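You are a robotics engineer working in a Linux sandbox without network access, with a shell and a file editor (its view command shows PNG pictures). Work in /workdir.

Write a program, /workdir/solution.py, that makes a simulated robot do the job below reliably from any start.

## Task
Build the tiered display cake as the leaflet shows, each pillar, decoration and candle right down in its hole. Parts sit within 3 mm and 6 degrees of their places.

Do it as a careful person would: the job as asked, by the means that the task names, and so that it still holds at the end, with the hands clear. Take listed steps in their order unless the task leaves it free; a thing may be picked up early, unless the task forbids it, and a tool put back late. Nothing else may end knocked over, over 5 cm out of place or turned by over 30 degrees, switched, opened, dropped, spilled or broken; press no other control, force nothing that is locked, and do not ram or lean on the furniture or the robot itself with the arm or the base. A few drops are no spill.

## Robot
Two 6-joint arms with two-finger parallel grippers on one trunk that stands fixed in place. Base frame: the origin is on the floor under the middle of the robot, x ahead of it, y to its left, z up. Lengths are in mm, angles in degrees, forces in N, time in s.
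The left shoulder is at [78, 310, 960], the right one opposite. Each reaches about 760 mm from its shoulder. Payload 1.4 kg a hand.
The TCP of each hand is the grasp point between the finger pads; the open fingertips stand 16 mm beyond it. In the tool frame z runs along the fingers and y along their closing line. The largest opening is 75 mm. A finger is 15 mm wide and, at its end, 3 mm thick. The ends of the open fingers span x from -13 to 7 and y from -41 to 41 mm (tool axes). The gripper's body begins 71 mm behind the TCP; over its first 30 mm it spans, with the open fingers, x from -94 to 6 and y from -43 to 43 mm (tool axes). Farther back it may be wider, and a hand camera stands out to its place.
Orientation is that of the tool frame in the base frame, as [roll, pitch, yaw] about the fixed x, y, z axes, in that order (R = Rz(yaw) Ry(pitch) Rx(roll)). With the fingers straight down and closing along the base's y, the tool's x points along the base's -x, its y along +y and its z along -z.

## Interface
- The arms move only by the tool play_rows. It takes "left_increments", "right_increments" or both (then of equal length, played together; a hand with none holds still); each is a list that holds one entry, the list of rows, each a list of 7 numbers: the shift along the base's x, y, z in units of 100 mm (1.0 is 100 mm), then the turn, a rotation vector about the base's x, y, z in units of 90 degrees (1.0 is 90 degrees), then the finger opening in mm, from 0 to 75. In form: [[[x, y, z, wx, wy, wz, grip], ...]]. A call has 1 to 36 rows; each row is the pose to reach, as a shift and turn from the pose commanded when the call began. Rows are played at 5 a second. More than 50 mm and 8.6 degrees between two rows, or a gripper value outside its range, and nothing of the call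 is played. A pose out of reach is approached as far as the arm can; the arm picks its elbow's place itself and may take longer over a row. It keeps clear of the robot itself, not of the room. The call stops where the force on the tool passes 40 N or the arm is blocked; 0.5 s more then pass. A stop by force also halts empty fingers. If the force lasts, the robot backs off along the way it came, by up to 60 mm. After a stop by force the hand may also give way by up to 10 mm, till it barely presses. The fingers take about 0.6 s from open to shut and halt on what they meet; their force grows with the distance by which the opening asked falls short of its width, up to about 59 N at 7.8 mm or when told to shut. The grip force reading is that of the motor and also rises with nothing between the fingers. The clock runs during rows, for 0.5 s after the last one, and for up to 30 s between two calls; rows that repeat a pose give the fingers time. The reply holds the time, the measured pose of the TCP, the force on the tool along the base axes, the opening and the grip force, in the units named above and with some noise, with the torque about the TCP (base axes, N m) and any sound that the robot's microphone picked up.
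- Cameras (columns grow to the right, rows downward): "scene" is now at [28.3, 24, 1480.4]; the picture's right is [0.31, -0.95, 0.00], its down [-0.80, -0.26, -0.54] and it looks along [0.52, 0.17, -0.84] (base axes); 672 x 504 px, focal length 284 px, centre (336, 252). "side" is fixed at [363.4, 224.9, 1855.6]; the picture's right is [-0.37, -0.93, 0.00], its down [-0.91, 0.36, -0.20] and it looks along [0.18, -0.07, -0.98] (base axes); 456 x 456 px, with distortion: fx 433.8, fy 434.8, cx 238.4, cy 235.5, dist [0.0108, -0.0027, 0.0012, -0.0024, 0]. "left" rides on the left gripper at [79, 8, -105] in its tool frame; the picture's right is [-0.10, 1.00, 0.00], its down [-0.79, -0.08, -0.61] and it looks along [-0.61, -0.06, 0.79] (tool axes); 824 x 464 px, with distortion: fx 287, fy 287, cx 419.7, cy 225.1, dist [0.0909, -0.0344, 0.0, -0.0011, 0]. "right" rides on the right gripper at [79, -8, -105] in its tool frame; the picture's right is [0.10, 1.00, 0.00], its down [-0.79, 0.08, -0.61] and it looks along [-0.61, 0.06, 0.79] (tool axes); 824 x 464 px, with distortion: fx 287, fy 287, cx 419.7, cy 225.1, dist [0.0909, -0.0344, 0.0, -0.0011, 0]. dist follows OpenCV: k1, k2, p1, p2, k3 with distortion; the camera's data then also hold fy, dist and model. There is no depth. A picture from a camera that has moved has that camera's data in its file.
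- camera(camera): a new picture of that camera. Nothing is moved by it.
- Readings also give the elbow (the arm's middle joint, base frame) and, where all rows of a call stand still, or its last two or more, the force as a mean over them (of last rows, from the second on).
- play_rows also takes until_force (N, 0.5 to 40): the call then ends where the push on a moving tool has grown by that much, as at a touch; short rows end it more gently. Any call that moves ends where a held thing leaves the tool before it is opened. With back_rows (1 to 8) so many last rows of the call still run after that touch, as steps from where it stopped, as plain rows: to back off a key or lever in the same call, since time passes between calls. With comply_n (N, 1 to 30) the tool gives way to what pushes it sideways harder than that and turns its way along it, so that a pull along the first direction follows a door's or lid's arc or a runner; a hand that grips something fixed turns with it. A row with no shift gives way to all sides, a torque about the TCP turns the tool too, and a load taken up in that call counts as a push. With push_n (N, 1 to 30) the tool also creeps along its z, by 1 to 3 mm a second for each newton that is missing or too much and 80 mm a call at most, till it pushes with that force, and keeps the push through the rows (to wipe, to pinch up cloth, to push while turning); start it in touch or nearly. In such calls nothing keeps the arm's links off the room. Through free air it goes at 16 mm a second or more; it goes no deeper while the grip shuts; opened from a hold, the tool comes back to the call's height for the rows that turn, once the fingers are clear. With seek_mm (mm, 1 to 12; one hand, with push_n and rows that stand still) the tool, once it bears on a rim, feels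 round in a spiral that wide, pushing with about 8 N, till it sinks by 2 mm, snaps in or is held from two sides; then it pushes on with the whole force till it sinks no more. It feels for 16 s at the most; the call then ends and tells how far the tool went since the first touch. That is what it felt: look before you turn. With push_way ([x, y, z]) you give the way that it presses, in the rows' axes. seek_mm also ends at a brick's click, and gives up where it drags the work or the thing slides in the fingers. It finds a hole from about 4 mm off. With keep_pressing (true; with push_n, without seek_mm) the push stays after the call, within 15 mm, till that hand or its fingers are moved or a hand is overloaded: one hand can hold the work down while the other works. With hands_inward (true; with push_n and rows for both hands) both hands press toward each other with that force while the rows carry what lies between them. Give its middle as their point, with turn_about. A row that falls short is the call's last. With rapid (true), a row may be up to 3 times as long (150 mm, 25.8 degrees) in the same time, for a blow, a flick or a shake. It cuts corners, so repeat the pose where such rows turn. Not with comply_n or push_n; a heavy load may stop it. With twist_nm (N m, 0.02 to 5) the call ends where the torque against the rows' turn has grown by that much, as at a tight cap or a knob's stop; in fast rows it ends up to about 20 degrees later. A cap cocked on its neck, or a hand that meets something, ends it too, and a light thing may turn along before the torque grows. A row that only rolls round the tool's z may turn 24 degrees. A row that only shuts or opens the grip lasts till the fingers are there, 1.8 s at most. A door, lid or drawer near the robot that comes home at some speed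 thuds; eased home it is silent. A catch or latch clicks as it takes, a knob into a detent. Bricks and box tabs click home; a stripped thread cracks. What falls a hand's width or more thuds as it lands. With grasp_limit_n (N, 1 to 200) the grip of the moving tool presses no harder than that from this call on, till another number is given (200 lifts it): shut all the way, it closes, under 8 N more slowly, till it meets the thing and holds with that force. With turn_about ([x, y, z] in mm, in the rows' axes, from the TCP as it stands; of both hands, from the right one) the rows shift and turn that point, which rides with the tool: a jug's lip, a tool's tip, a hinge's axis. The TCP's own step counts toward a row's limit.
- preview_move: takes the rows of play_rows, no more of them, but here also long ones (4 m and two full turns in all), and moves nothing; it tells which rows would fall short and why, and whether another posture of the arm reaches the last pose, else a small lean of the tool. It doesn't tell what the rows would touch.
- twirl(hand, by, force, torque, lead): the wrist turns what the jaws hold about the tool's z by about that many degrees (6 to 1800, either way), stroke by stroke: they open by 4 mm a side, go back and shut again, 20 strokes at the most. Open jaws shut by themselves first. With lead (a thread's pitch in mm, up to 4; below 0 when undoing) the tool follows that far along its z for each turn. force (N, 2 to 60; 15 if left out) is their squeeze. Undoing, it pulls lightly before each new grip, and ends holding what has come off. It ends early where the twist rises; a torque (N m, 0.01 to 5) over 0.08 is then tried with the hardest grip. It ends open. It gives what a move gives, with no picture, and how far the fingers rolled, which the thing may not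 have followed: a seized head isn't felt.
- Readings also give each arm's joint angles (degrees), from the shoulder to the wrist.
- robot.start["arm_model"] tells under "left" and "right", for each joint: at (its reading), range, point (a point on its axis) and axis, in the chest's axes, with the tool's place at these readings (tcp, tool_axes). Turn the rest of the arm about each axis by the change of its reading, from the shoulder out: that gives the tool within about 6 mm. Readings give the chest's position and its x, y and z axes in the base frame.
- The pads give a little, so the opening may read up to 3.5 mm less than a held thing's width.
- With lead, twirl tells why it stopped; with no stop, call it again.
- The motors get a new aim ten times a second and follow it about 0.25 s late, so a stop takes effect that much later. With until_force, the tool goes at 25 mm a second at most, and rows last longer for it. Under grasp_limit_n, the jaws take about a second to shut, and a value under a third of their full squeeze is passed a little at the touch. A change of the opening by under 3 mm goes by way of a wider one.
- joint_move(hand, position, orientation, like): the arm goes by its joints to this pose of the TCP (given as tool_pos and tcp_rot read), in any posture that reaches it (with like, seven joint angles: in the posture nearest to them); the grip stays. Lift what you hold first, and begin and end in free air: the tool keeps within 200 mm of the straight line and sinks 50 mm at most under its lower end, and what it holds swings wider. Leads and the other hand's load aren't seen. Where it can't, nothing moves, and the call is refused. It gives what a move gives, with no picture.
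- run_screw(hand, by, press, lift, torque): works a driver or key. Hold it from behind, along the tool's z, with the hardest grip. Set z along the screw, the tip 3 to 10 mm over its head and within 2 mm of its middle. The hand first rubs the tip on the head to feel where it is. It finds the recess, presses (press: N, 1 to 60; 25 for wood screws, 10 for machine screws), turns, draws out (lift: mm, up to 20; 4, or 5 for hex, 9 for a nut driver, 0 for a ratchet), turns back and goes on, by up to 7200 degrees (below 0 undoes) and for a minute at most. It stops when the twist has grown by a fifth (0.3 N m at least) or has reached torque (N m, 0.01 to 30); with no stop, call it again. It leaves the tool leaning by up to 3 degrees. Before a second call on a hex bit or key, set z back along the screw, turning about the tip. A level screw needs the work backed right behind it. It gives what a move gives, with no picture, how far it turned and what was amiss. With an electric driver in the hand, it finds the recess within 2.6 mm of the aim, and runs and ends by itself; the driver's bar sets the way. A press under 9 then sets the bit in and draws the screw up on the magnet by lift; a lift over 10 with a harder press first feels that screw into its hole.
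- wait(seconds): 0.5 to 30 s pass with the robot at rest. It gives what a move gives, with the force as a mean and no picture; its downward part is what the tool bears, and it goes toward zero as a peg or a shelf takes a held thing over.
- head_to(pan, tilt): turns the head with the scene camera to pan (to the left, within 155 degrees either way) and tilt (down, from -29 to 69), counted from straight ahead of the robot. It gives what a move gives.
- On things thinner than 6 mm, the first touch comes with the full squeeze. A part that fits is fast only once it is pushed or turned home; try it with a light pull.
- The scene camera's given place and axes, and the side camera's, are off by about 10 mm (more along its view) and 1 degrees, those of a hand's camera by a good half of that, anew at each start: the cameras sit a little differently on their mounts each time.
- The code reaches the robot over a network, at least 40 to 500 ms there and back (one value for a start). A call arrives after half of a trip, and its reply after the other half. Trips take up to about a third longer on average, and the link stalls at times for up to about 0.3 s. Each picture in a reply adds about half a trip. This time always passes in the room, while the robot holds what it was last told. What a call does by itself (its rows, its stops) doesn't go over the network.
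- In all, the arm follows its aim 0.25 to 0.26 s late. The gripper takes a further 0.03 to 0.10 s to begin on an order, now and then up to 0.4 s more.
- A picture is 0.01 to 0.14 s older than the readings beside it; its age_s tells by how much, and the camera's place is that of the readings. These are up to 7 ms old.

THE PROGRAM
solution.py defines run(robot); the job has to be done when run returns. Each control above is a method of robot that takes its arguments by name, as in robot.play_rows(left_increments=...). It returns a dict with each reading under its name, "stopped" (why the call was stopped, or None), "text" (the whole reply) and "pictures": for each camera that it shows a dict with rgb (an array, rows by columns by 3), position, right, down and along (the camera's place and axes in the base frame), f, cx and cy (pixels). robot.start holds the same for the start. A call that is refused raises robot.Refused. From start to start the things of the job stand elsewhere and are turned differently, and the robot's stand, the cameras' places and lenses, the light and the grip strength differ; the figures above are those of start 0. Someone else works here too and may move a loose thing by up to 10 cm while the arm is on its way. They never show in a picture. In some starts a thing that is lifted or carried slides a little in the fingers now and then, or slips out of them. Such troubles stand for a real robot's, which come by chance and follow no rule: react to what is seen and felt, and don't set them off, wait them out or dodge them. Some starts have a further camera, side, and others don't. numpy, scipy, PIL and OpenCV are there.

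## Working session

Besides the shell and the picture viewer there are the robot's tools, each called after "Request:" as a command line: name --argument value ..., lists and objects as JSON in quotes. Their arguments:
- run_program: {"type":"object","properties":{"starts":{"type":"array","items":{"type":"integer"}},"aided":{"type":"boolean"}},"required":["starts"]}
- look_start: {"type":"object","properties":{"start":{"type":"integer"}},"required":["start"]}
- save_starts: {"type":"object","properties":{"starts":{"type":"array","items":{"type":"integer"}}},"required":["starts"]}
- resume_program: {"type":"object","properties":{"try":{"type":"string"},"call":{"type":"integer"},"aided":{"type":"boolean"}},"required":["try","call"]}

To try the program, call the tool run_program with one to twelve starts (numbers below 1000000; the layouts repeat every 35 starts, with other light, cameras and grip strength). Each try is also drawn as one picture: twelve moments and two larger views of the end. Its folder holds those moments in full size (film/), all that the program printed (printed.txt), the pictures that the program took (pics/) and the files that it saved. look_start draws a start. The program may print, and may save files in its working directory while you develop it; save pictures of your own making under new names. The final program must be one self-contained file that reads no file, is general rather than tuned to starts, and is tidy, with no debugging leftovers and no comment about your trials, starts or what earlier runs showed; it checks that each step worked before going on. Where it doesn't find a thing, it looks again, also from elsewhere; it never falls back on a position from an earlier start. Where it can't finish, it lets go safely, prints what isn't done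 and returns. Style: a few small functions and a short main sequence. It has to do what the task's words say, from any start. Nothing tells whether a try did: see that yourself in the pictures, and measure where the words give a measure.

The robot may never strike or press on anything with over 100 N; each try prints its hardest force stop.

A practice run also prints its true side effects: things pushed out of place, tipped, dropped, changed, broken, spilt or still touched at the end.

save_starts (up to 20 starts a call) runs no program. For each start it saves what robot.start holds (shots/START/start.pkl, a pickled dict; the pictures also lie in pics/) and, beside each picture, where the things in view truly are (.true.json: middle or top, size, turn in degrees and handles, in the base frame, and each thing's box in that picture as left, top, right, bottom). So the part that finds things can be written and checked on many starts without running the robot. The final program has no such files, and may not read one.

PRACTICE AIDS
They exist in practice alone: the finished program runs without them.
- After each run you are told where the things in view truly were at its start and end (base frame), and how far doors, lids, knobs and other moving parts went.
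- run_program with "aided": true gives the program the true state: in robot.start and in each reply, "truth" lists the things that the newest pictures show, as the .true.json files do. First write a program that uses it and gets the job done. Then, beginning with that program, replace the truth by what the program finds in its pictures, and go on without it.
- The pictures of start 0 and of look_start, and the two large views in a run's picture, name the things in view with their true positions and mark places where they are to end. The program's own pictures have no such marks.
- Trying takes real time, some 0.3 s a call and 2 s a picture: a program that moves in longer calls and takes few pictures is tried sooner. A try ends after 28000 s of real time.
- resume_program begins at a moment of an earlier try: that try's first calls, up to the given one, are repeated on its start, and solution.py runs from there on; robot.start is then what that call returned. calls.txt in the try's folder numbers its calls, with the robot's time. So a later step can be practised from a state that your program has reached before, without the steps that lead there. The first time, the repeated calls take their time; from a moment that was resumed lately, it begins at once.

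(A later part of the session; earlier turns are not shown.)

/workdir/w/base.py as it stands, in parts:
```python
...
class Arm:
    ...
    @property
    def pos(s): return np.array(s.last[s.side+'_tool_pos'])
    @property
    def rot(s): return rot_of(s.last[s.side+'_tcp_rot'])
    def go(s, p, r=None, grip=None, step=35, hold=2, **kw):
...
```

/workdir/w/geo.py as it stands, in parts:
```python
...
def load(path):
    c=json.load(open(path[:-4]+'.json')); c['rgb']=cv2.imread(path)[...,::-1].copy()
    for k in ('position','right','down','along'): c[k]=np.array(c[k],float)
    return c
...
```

View /workdir/w/a.png

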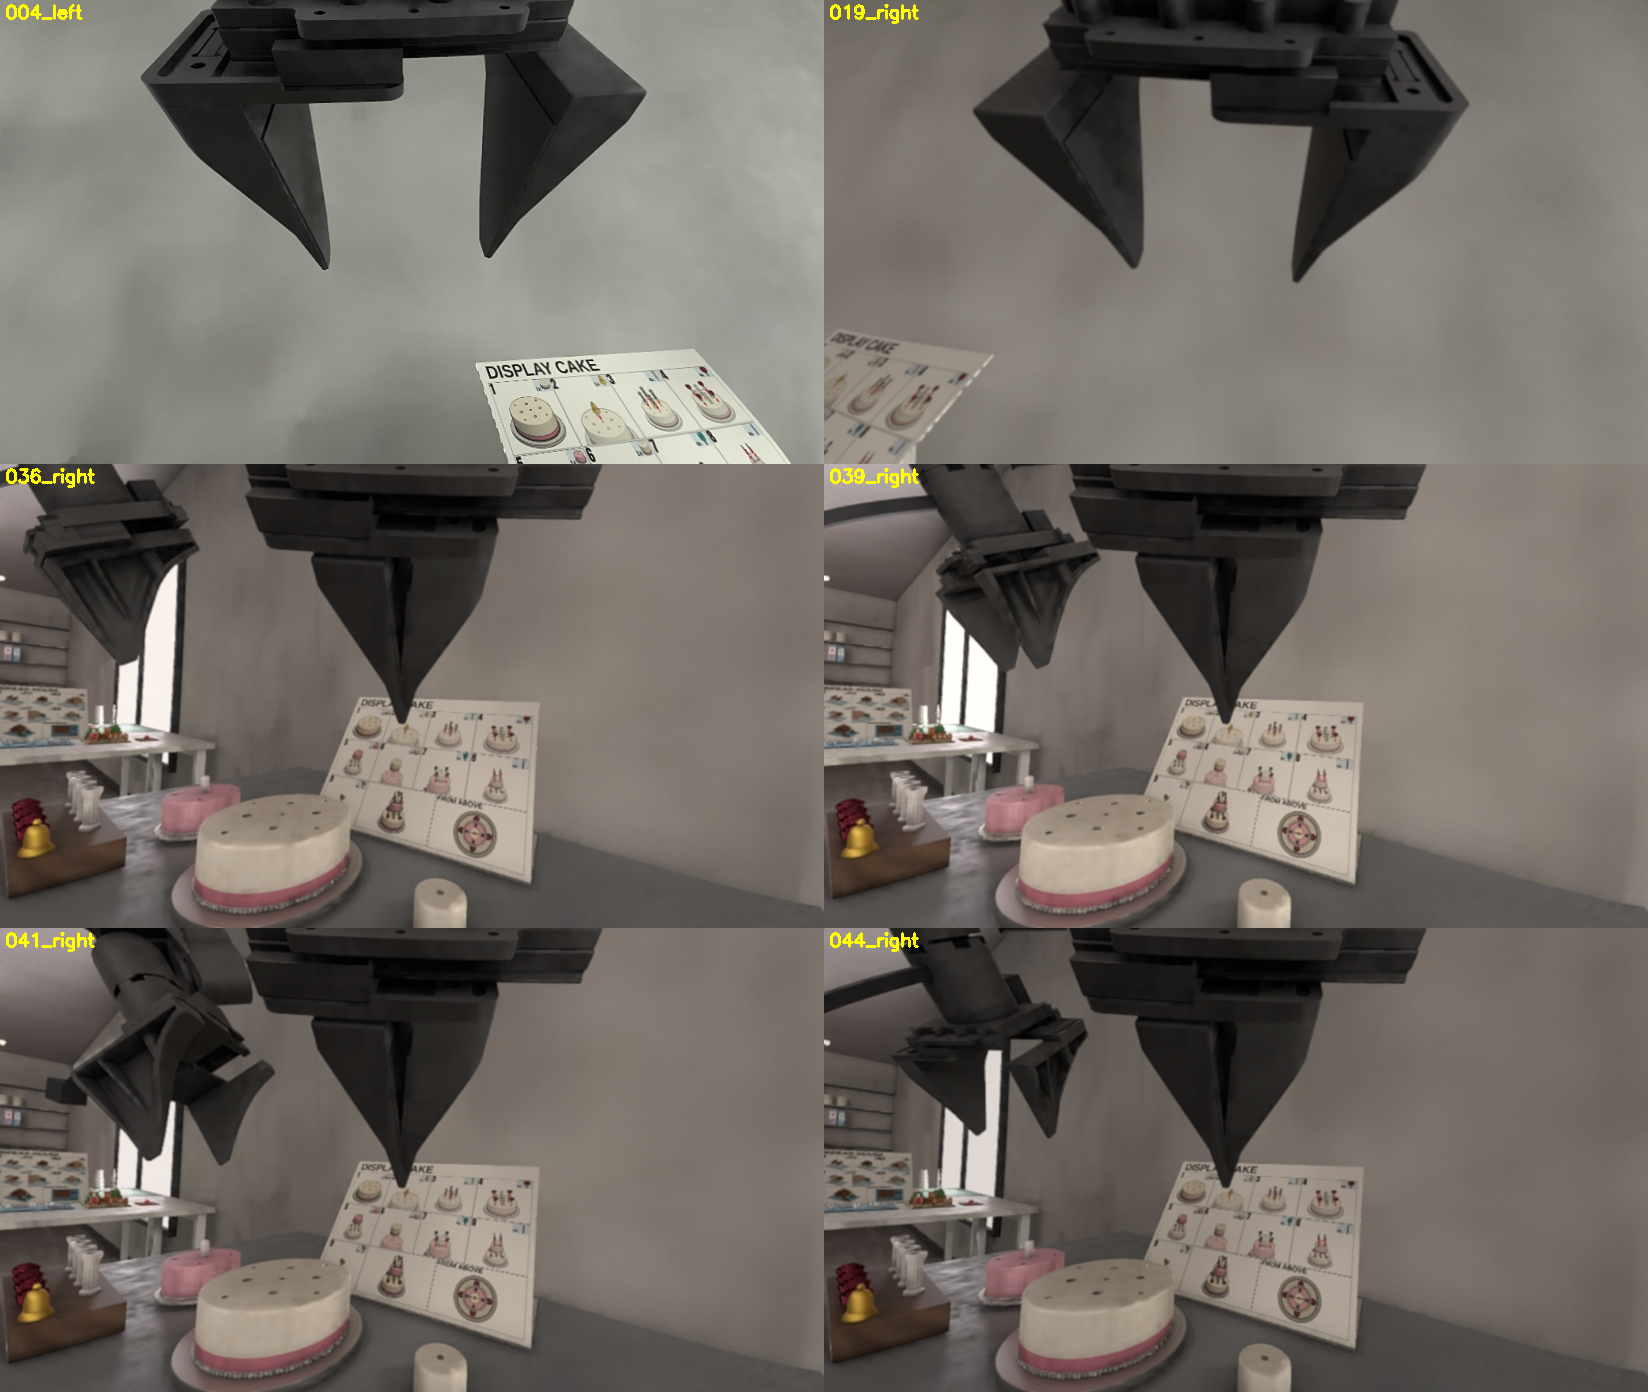

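```bash
mkdir -p /workdir/src; cd /workdir; cat > src/a_geometry.py <<'E'
import cv2
import numpy as np
from scipy.spatial import ConvexHull
from scipy.spatial.transform import Rotation

# ---------------------------------------------------------------- geometry
# Poses are 4 x 4 matrices; lengths are in mm and angles in degrees.

UP = np.array([0.0, 0.0, 1.0])


def pose(place=(0, 0, 0), turn=(0, 0, 0)):
    """The pose with this origin and this rotation vector."""
    result = np.eye(4)
    result[:3, :3] = Rotation.from_rotvec(turn, degrees=True).as_matrix()
    result[:3, 3] = place
    return result


def upright(place, yaw=0.0):
    return pose(place, (0, 0, yaw))


def tool_pose(place, heading, lean):
    """The fingers close level and lean from straight down toward the heading."""
    return upright(place, heading) @ pose(turn=(0, 180 - lean, 0))


def inverse(frame):
    return np.linalg.inv(frame)


def apply(frame, points):
    return np.asarray(points, float) @ frame[:3, :3].T + frame[:3, 3]


def origin(frame):
    return frame[:3, 3].copy()


def shifted(frame, by):
    return pose(by) @ frame


def nudged(frame, step):
    """The frame shifted by step[:3] and turned about its origin by step[3:]."""
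    result = pose(turn=step[3:]) @ frame
    result[:3, 3] = frame[:3, 3] + step[:3]
    return result


def step_between(start, end):
    turn = Rotation.from_matrix(end[:3, :3] @ start[:3, :3].T).as_rotvec(degrees=True)
    return np.r_[origin(end) - origin(start), turn]


def unit(vectors):
    vectors = np.asarray(vectors, float)
    return vectors / np.maximum(np.linalg.norm(vectors, axis=-1, keepdims=True), 1e-9)


def length(vector):
    return float(np.linalg.norm(vector))


def bearing(vector):
    return float(np.degrees(np.arctan2(vector[1], vector[0])))


def yaw_of(frame):
    return bearing(frame[:3, 0])


def angle_between(a, b):
    return float(np.degrees(np.arccos(np.clip(unit(a) @ unit(b), -1, 1))))


def wrapped(angle, period=360):
    return (angle + period / 2) % period - period / 2


def circle(count):
    angles = np.linspace(0, 2 * np.pi, count, endpoint=False)
    return np.c_[np.cos(angles), np.sin(angles), np.zeros(count)]

E
cat > src/b_shapes.py <<'E'

# ---------------------------------------------------------------- shapes
# A shape gives its outline as seen from an eye: rows of point, tangent, outward
# direction and colour. A colour is a mix of red, green and blue that is high inside.

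DARK = (-0.4, -0.5, -0.2)
LIGHT = (0.3, 0.4, 0.3)
GOLD = (0.15, 0.85, -1.0)
RED = (1.0, -2.0, 0.6)
TEAL = (-1.0, 0.6, 0.4)
PURPLE = (0.0, -1.0, 1.0)
PINK = (0.9, -1.6, 0.7)
WOOD = (1.2, 0.0, -1.4)


def outline_rows(points, tangents, outward, colour):
    return np.hstack(np.broadcast_arrays(points, tangents, outward, np.asarray(colour, float)))


class Ring:
    """A level circle drawn on a surface, such as the mouth of a hole."""

    def __init__(self, centre, radius, colour, outward=None, spacing=1.2):
        radial = circle(int(np.clip(2 * np.pi * radius / spacing, 20, 120)))
        self.rows = outline_rows(np.add(centre, radius * radial), np.cross(UP, radial),
                                 radial if outward is None else outward, colour)

    def outline(self, eye):
        return self.rows


class Edges:
    """Straight edges, each given as (from, to, outward)."""

    def __init__(self, edges, colour, spacing=4.0):
        rows = []
        for start, end, outward in edges:
            along = np.subtract(end, start)
            count = max(2, int(length(along) / spacing))
            points = start + np.outer((np.arange(count) + 0.5) / count, along)
            rows.append(outline_rows(points, unit(along), outward, colour))
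        self.rows = np.vstack(rows)

    def outline(self, eye):
        return self.rows


class Lathe:
    """A solid of revolution, given from the bottom up as (height, radius)."""

    def __init__(self, profile, colour, spacing=1.5):
        self.z, self.r = np.array(profile, float).T
        self.colour = colour
        rise, spread = np.diff(self.z), np.diff(self.r)
        normals = unit(np.c_[rise, -spread])
        flank = []
        for i in np.flatnonzero(rise > 0.2):
            count = max(1, round(np.hypot(rise[i], spread[i]) / spacing))
            for share in (np.arange(count) + 0.5) / count:
                flank.append((self.z[i] + share * rise[i], self.r[i] + share * spread[i], *normals[i]))
        self.flank = np.array(flank)
        corners = unit(np.vstack([(0, -1), normals]) + np.vstack([normals, (0, 1)]))
        rims = []
        for z, r, (out, up) in zip(self.z, self.r, corners):
            radial = circle(int(np.clip(2 * np.pi * r / spacing, 8, 120)))
            rims.append(outline_rows(r * radial + z * UP, np.cross(UP, radial), out * radial + up * UP, colour or DARK))
        self.rims = np.vstack(rims)

    def outline(self, eye):
        if self.colour is None:
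            return np.zeros((0, 12))
        z, r, out, up = self.flank.T
        cosine = (r * out - (eye[2] - z) * up) / (out * max(np.hypot(*eye[:2]), 1e-6))
        rows = [self.rims]
        for side in (-1, 1):
            angle = np.arctan2(eye[1], eye[0]) + side * np.arccos(np.clip(cosine, -1, 1))
            radial = np.c_[np.cos(angle), np.sin(angle), 0 * angle]
            normal = radial * out[:, None] + np.outer(up, UP)
            rows.append(outline_rows(radial * r[:, None] + np.outer(z, UP), np.cross(normal, np.cross(UP, radial)),
                                     normal, self.colour)[abs(cosine) < 1])
        rows = np.vstack(rows)
        return rows[~self.hides(eye, eye + 3 * (rows[:, :3] + 0.2 * rows[:, 6:9] - eye))]

    def hides(self, eye, points):
        """Whether the solid lies between the eye and each point."""
        keep = np.diff(self.z) > 1e-3
        z0, z1, r0, r1 = self.z[:-1][keep], self.z[1:][keep], self.r[:-1][keep], self.r[1:][keep]
        way = points - eye
        climb = np.where(abs(way[:, 2:]) < 1e-6, 1e-6, way[:, 2:])
        ends = (z0 - eye[2]) / climb, (z1 - eye[2]) / climb
        first, last = np.maximum(np.minimum(*ends), 0), np.minimum(np.maximum(*ends), 1)
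        slope = (r1 - r0) / (z1 - z0)
        radius, growth = r0 + slope * (eye[2] - z0), slope * climb
        a = (way[:, :2] ** 2).sum(1, keepdims=True) - growth ** 2
        b = (way[:, :2] @ eye[:2])[:, None] - radius * growth
        c = eye[:2] @ eye[:2] - radius ** 2
        nearest = np.clip(-b / np.where(a > 1e-9, a, 1e-9), first, last)
        gap = np.min([(a * t + 2 * b) * t + c for t in (first, nearest, last)], axis=0)
        return ((gap < 0) & (first < last)).any(1)


class Block:
    """A convex solid that hides what is behind it."""

    def __init__(self, corners):
        self.corners = np.array(corners, float)
        self.planes = ConvexHull(self.corners).equations

    def outline(self, eye):
        return np.zeros((0, 12))

    def hides(self, eye, points):
        height = self.planes[:, :3] @ eye + self.planes[:, 3]
        climb = (points - eye) @ self.planes[:, :3].T
        crossing = -height / np.where(abs(climb) < 1e-9, 1e-9, climb)
        enter = np.where(climb < 0, crossing, 0).max(1)
        leave = np.where(climb >= 0, crossing, 1).min(1)
        return np.maximum(enter, 0) < np.minimum(leave, 1)


def placed(shapes, frame=np.eye(4)):
    """A model is a list of (shape, pose)."""
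    return [(shape, frame) for shape in shapes]


def moved(model, frame):
    return [(shape, frame @ local) for shape, local in model]

E
cat > src/c_vision.py <<'E'

# ---------------------------------------------------------------- vision

class Shot:
    """A picture, with the pose of its camera in the frame of the readings."""

    def __init__(self, picture, mount=np.eye(4), balance=1.0):
        self.rgb = picture['rgb'].astype(np.float32) * np.float32(balance)
        self.smooth = cv2.GaussianBlur(self.rgb, (0, 0), 0.7)
        left, _, right = np.linalg.svd(np.array([picture[axis] for axis in ('right', 'down', 'along')]).T)
        given = pose(picture['position'])
        given[:3, :3] = left @ right
        self.frame = given @ mount
        self.focal = np.array([picture['f'], picture.get('fy', picture['f'])])
        self.centre = np.array([picture['cx'], picture['cy']])
        self.dist = np.array(picture.get('dist', np.zeros(5)), float)
        self.size = np.array(self.rgb.shape[1::-1])

    @property
    def eye(self):
        return origin(self.frame)

    def project(self, points):
        local = (np.atleast_2d(points) - self.eye) @ self.frame[:3, :3]
        x, y = (local[:, :2] / np.maximum(local[:, 2:], 1e-3)).T
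        k1, k2, p1, p2, _ = self.dist
        square = np.minimum(x * x + y * y, 3.2)
        scale = 1 + k1 * square + k2 * square ** 2
        bent = np.c_[x * scale + 2 * p1 * x * y + p2 * (square + 2 * x * x),
                     y * scale + p1 * (square + 2 * y * y) + 2 * p2 * x * y]
        return bent * self.focal + self.centre

    def rays(self, pixels):
        plain = (np.array(pixels, float).reshape(-1, 1, 2) - self.centre) / self.focal
        plain = cv2.undistortPoints(plain, np.eye(3), self.dist).reshape(-1, 2)
        return unit(np.c_[plain, np.ones(len(plain))] @ self.frame[:3, :3].T)

    def on_level(self, pixels, height):
        rays = self.rays(pixels)
        return self.eye + rays * ((height - self.eye[2]) / np.minimum(rays[:, 2:], -1e-3))

    def shows(self, pixels, margin=3):
        return ((pixels > margin) & (pixels < self.size - 1 - margin)).all(-1)

    def colours(self, pixels):
        flat = np.ascontiguousarray(pixels, np.float32).reshape(len(pixels), -1, 2)
        found = cv2.remap(self.smooth, flat, None, cv2.INTER_LINEAR, borderMode=cv2.BORDER_REPLICATE)
        return found.reshape(*pixels.shape[:-1], 3)


def hidden(shot, points, model, but=None):
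    """Which points lie behind a solid of the model."""
    result = np.zeros(len(points), bool)
    for index, (shape, frame) in enumerate(model):
        if index != but and hasattr(shape, 'hides') and len(points):
            back = inverse(frame)
            result |= shape.hides(apply(back, shot.eye), apply(back, points))
    return result


def visible_outline(shot, model, screens=()):
    """Points on the model's visible outline, with their pixels, outward normals and colours."""
    rows, owners = [], []
    for index, (shape, frame) in enumerate(model):
        local = shape.outline(apply(inverse(frame), shot.eye))
        rows.append(np.c_[apply(frame, local[:, :3]), local[:, 3:6] @ frame[:3, :3].T,
                          local[:, 6:9] @ frame[:3, :3].T, local[:, 9:]])
        owners += [index] * len(local)
    rows, owners = np.vstack(rows), np.array(owners, int)
    inside = shot.shows(shot.project(rows[:, :3]), 5)
    rows, owners = rows[inside], owners[inside]
    probes = rows[:, :3] + 1.5 * unit(shot.eye - rows[:, :3])
    seen = ~hidden(shot, probes, screens)
    for index, solid in enumerate(model):
        others = seen & (owners != index)
        seen[others] = ~hidden(shot, probes[others], [solid])
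    rows = rows[seen]
    points = rows[:, :3]
    pixels = shot.project(points)
    tangents = unit(shot.project(points + 0.1 * rows[:, 3:6]) - pixels)
    normals = np.c_[tangents[:, 1], -tangents[:, 0]]
    normals *= np.sign(((shot.project(points + 0.1 * rows[:, 6:9]) - pixels) * normals).sum(1, keepdims=True))
    return points, pixels, normals, rows[:, 9:]


def edge_profiles(shot, pixels, normals, colours, offsets):
    """How sharply each point's colour falls off, at these offsets along its normal."""
    spots = pixels[:, None] + offsets[None, :, None] * normals[:, None]
    fall = shot.colours(spots - normals[:, None]) - shot.colours(spots + normals[:, None])
    return np.einsum('nkc,nc->nk', fall, colours)


def find_edges(shot, pixels, normals, colours, reach):
    """The offset and strength of the best edge near each outline point."""
    offsets = np.arange(-reach, reach + 0.1, 0.5)
    fall = edge_profiles(shot, pixels, normals, colours, offsets)
    peaks = (fall[:, 1:-1] >= fall[:, :-2]) & (fall[:, 1:-1] > fall[:, 2:])
    score = peaks * fall[:, 1:-1] * np.exp(-0.7 * (offsets[1:-1] / reach) ** 2)
    best, row = score.argmax(1) + 1, np.arange(len(fall))
    before, at, after = fall[row, best - 1], fall[row, best], fall[row, best + 1]
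    finer = np.clip(0.5 * (before - after) / np.minimum(before - 2 * at + after, -1e-6), -1, 1)
    return offsets[best] + 0.5 * finer, np.where(score.max(1) > 0, at, 0)


def best_shift(shot, pixels, normals, colours, reach):
    """The shift in the picture that lays most of an outline on edges of its colour."""
    pick = np.linspace(0, len(pixels) - 1, min(len(pixels), 260)).astype(int)
    pixels, normals, colours = pixels[pick], normals[pick], colours[pick]
    centre = np.zeros(2)
    for span, stride in ((reach, 3.0), (3, 1.0)):
        line = np.arange(-span, span + 0.1, stride)
        shifts = centre + np.stack(np.meshgrid(line, line), -1).reshape(-1, 2)
        spots, across = pixels[:, None] + shifts[None], normals[:, None] * (stride + 0.5)
        fall = np.einsum('nkc,nc->nk', shot.colours(spots - across) - shot.colours(spots + across), colours)
        centre = shifts[np.clip(fall, -8, 30).sum(0).argmax()]
    return centre


def pixel_jacobian(shot, points, pixels, frame):
    """How the pixels move with each of the six parts of a nudge of the frame."""
    motions = [np.broadcast_to(axis, points.shape) for axis in np.eye(3)]
    motions += [np.radians(np.cross(axis, points - origin(frame))) for axis in np.eye(3)]
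    return np.stack([(shot.project(points + 0.01 * motion) - pixels) / 0.01 for motion in motions], -1)


def spread(place, tilt, yaw):
    """The covariance of a guessed pose."""
    return np.diag(np.r_[np.broadcast_to(place, 3), tilt, tilt, yaw].astype(float) ** 2)


class Fit:
    """A model's pose in a shot, its covariance, and the share of its outline that lies on edges."""

    def __init__(self, frame, doubt, share, count):
        self.frame, self.doubt, self.share, self.count = frame, doubt, share, count


def fit(shot, model, guess, doubt, screens=(), search=0, reaches=(10, 7, 5, 3.5, 2.5, 2.5)):
    """Moves a model from its guessed pose till its outline lies on the picture's edges."""
    frame, prior = guess, np.linalg.inv(doubt)
    information, share = prior, 0.0
    for reach in ((search, *reaches) if search else reaches):
        points, pixels, normals, colours = visible_outline(shot, moved(model, frame), screens)
        if len(points) < 12:
            return Fit(guess, doubt, 0.0, 0)
        jacobian = pixel_jacobian(shot, points, pixels, frame)
        if reach == search:
            mean = jacobian.mean(0)
            gain = doubt @ mean.T @ np.linalg.inv(mean @ doubt @ mean.T + np.eye(2))
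            frame = nudged(frame, gain @ best_shift(shot, pixels, normals, colours, search))
            continue
        jacobian = np.einsum('nik,ni->nk', jacobian, normals)
        offsets, strength = find_edges(shot, pixels, normals, colours, reach)
        trust = np.clip((strength - 3) / 12, 0, 1)
        step, pull = np.zeros(6), prior @ step_between(frame, guess)
        for scale in (reach / 2, reach / 3, reach / 4, reach / 4):
            weights = trust / (1 + ((offsets - jacobian @ step) / scale) ** 2) ** 2 / (2 + 2 * scale ** 2)
            information = prior + jacobian.T @ (jacobian * weights[:, None])
            step = np.linalg.solve(information, pull + jacobian.T @ (weights * offsets))
        frame = nudged(frame, step)
        share = float(np.mean((strength > 6) & (abs(offsets - jacobian @ step) < 1.3)))
    return Fit(frame, np.linalg.inv(information), share, len(points))

E
cat > w/lib.py <<'E'
import glob,json,pickle,sys,os,time
_src=''.join(open(f).read() for f in sorted(glob.glob('/workdir/src/[a-y]_*.py')))
exec(compile(_src,'src','exec'),globals())
from scipy.optimize import least_squares
np.set_printoptions(suppress=True,linewidth=200,precision=2)
def load(path):
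    c=json.load(open(path[:-4]+'.json')); c['rgb']=cv2.imread(path)[...,::-1].copy()
    for k in ('position','right','down','along'): c[k]=np.array(c[k],float)
    return c
def draw(shot,pts,box=None,sc=3,cols=((0,255,0),(255,0,255),(0,255,255),(255,255,0)),rot=True,label=None):
    """pts: list of pixel arrays; box in upright coordinates"""
    im=np.clip(shot.rgb,0,255).astype(np.uint8)[...,::-1]
    if rot: im=im[::-1,::-1]; pts=[shot.size-1-p for p in pts]
    if box is None:
        a=np.vstack(pts); box=[*np.maximum(a.min(0)-15,0).astype(int),*np.minimum(a.max(0)+15,shot.size).astype(int)]
    im=cv2.resize(np.ascontiguousarray(im[box[1]:box[3],box[0]:box[2]]),None,fx=sc,fy=sc,interpolation=cv2.INTER_CUBIC)
    for k,p in enumerate(pts):
        for u in (p-box[:2]+.5)*sc-.5: cv2.circle(im,tuple(int(v) for v in np.round(u*8)),8 if sc>=2 else 5,cols[k%len(cols)],-1,cv2.LINE_AA,3)
    if label: cv2.putText(im,str(label),(3,14),0,0.5,(0,255,255),1)
    return im
def sheet(ims,out='/workdir/w/a.png',width=1800):
    rows=[[]]; w=0
    for i in ims:
        i=i[:,:width]
        if w+i.shape[1]>width: rows.append([]); w=0
        rows[-1].append(i); w+=i.shape[1]
    R=[]
    for r in rows:
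        h=max(i.shape[0] for i in r); x=np.hstack([np.pad(i,((0,h-i.shape[0]),(0,0),(0,0))) for i in r]); R.append(x)
    W=max(x.shape[1] for x in R)
    cv2.imwrite(out,np.vstack([np.pad(x,((0,0),(0,W-x.shape[1]),(0,0))) for x in R]))
def tool_of(rep,side):
    T=pose(rep[side+'_tool_pos']); T[:3,:3]=Rotation.from_euler('xyz',rep[side+'_tcp_rot'],degrees=True).as_matrix(); return T
E
cat > w/t.py <<'E'
from lib import *
log=pickle.load(open('runs/009_start6/log.pkl','rb'))
e=log[0]; s=Shot(e['pic']); print(inverse(tool_of(e['rep'],'left'))@s.frame); e=log[6]; s=Shot(e['pic']); print(inverse(tool_of(e['rep'],'right'))@s.frame)
ims=[]
for k in (0,3):
    s=Shot(log[k]['pic']); s.rgb=255*(s.rgb/255)**.6
    im=draw(s,[],box=[120,0,680,290],sc=3)
    for x in range(120,680,40): cv2.putText(im,str(x),((x-120)*3,12),0,.4,(0,255,255)); cv2.line(im,((x-120)*3,0),((x-120)*3,870),(90,90,0),1)
    for y in range(0,290,40): cv2.putText(im,str(y),(0,y*3),0,.4,(0,255,255)); cv2.line(im,(0,y*3),(1680,y*3),(90,90,0),1)
    ims.append(im)
sheet(ims)
E
export PYTHONPATH=/workdir/w; python3 w/t.py
```

```text
Traceback (most recent call last):
  File "/workdir/w/t.py", line 1, in <module>
    from lib import *
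  File "/workdir/w/lib.py", line 3, in <module>
    exec(compile(_src,'src','exec'),globals())
    ~~~~^^^^^^^^^^^^^^^^^^^^^^^^^^^^^^^^^^^^^^
  File "src", line 1, in <module>
ModuleNotFoundError: No module named 'cv2'
```

View /workdir/w/a.png

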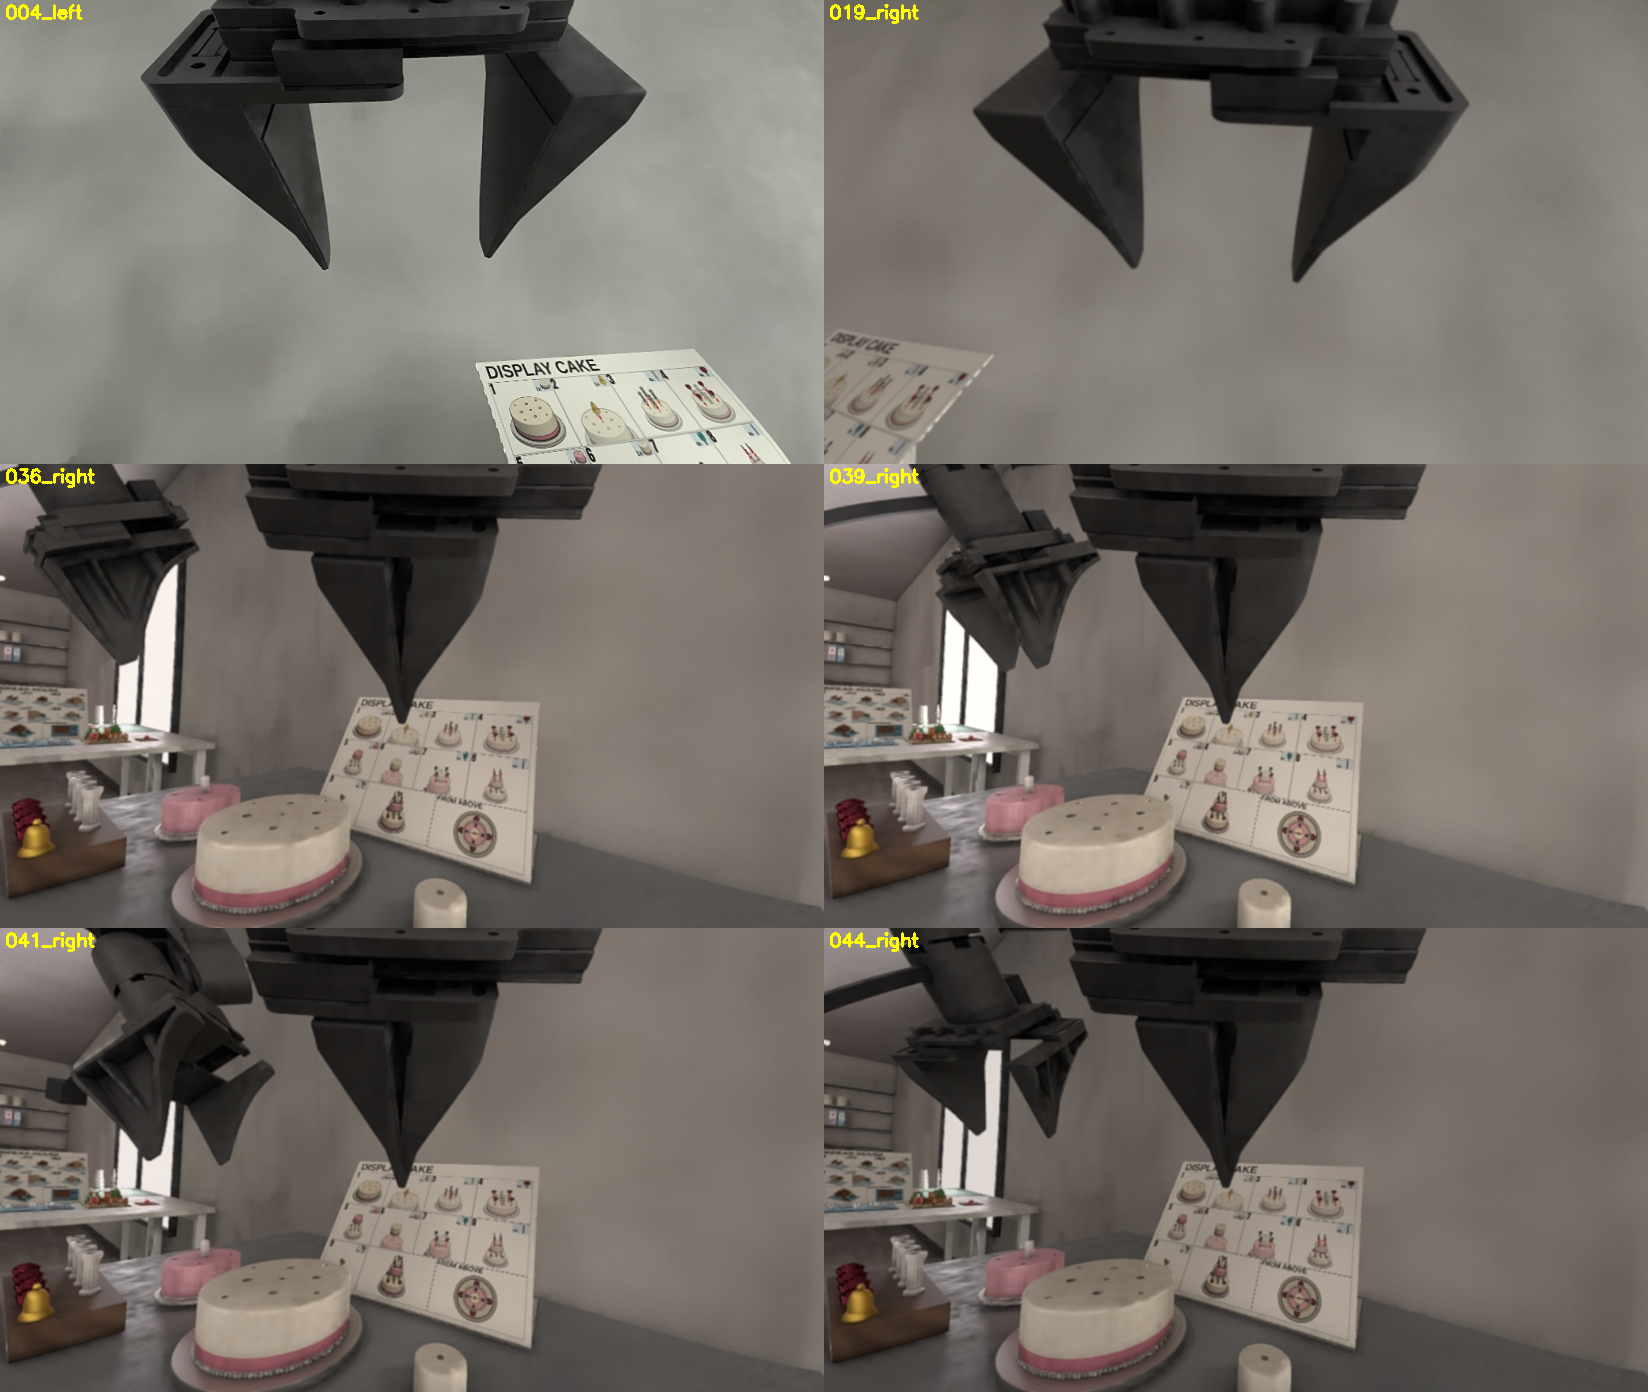

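```bash
cd /workdir; python3 w/t.py
```

```text
[[  -0.1    -0.79   -0.61   78.42]
 [   1.     -0.08   -0.06    8.16]
 [  -0.     -0.61    0.79 -104.18]
 [   0.      0.      0.      1.  ]]
[[   0.1    -0.79   -0.61   79.68]
 [   1.      0.08    0.06   -8.1 ]
 [  -0.     -0.61    0.79 -104.66]
 [   0.      0.      0.      1.  ]]
```

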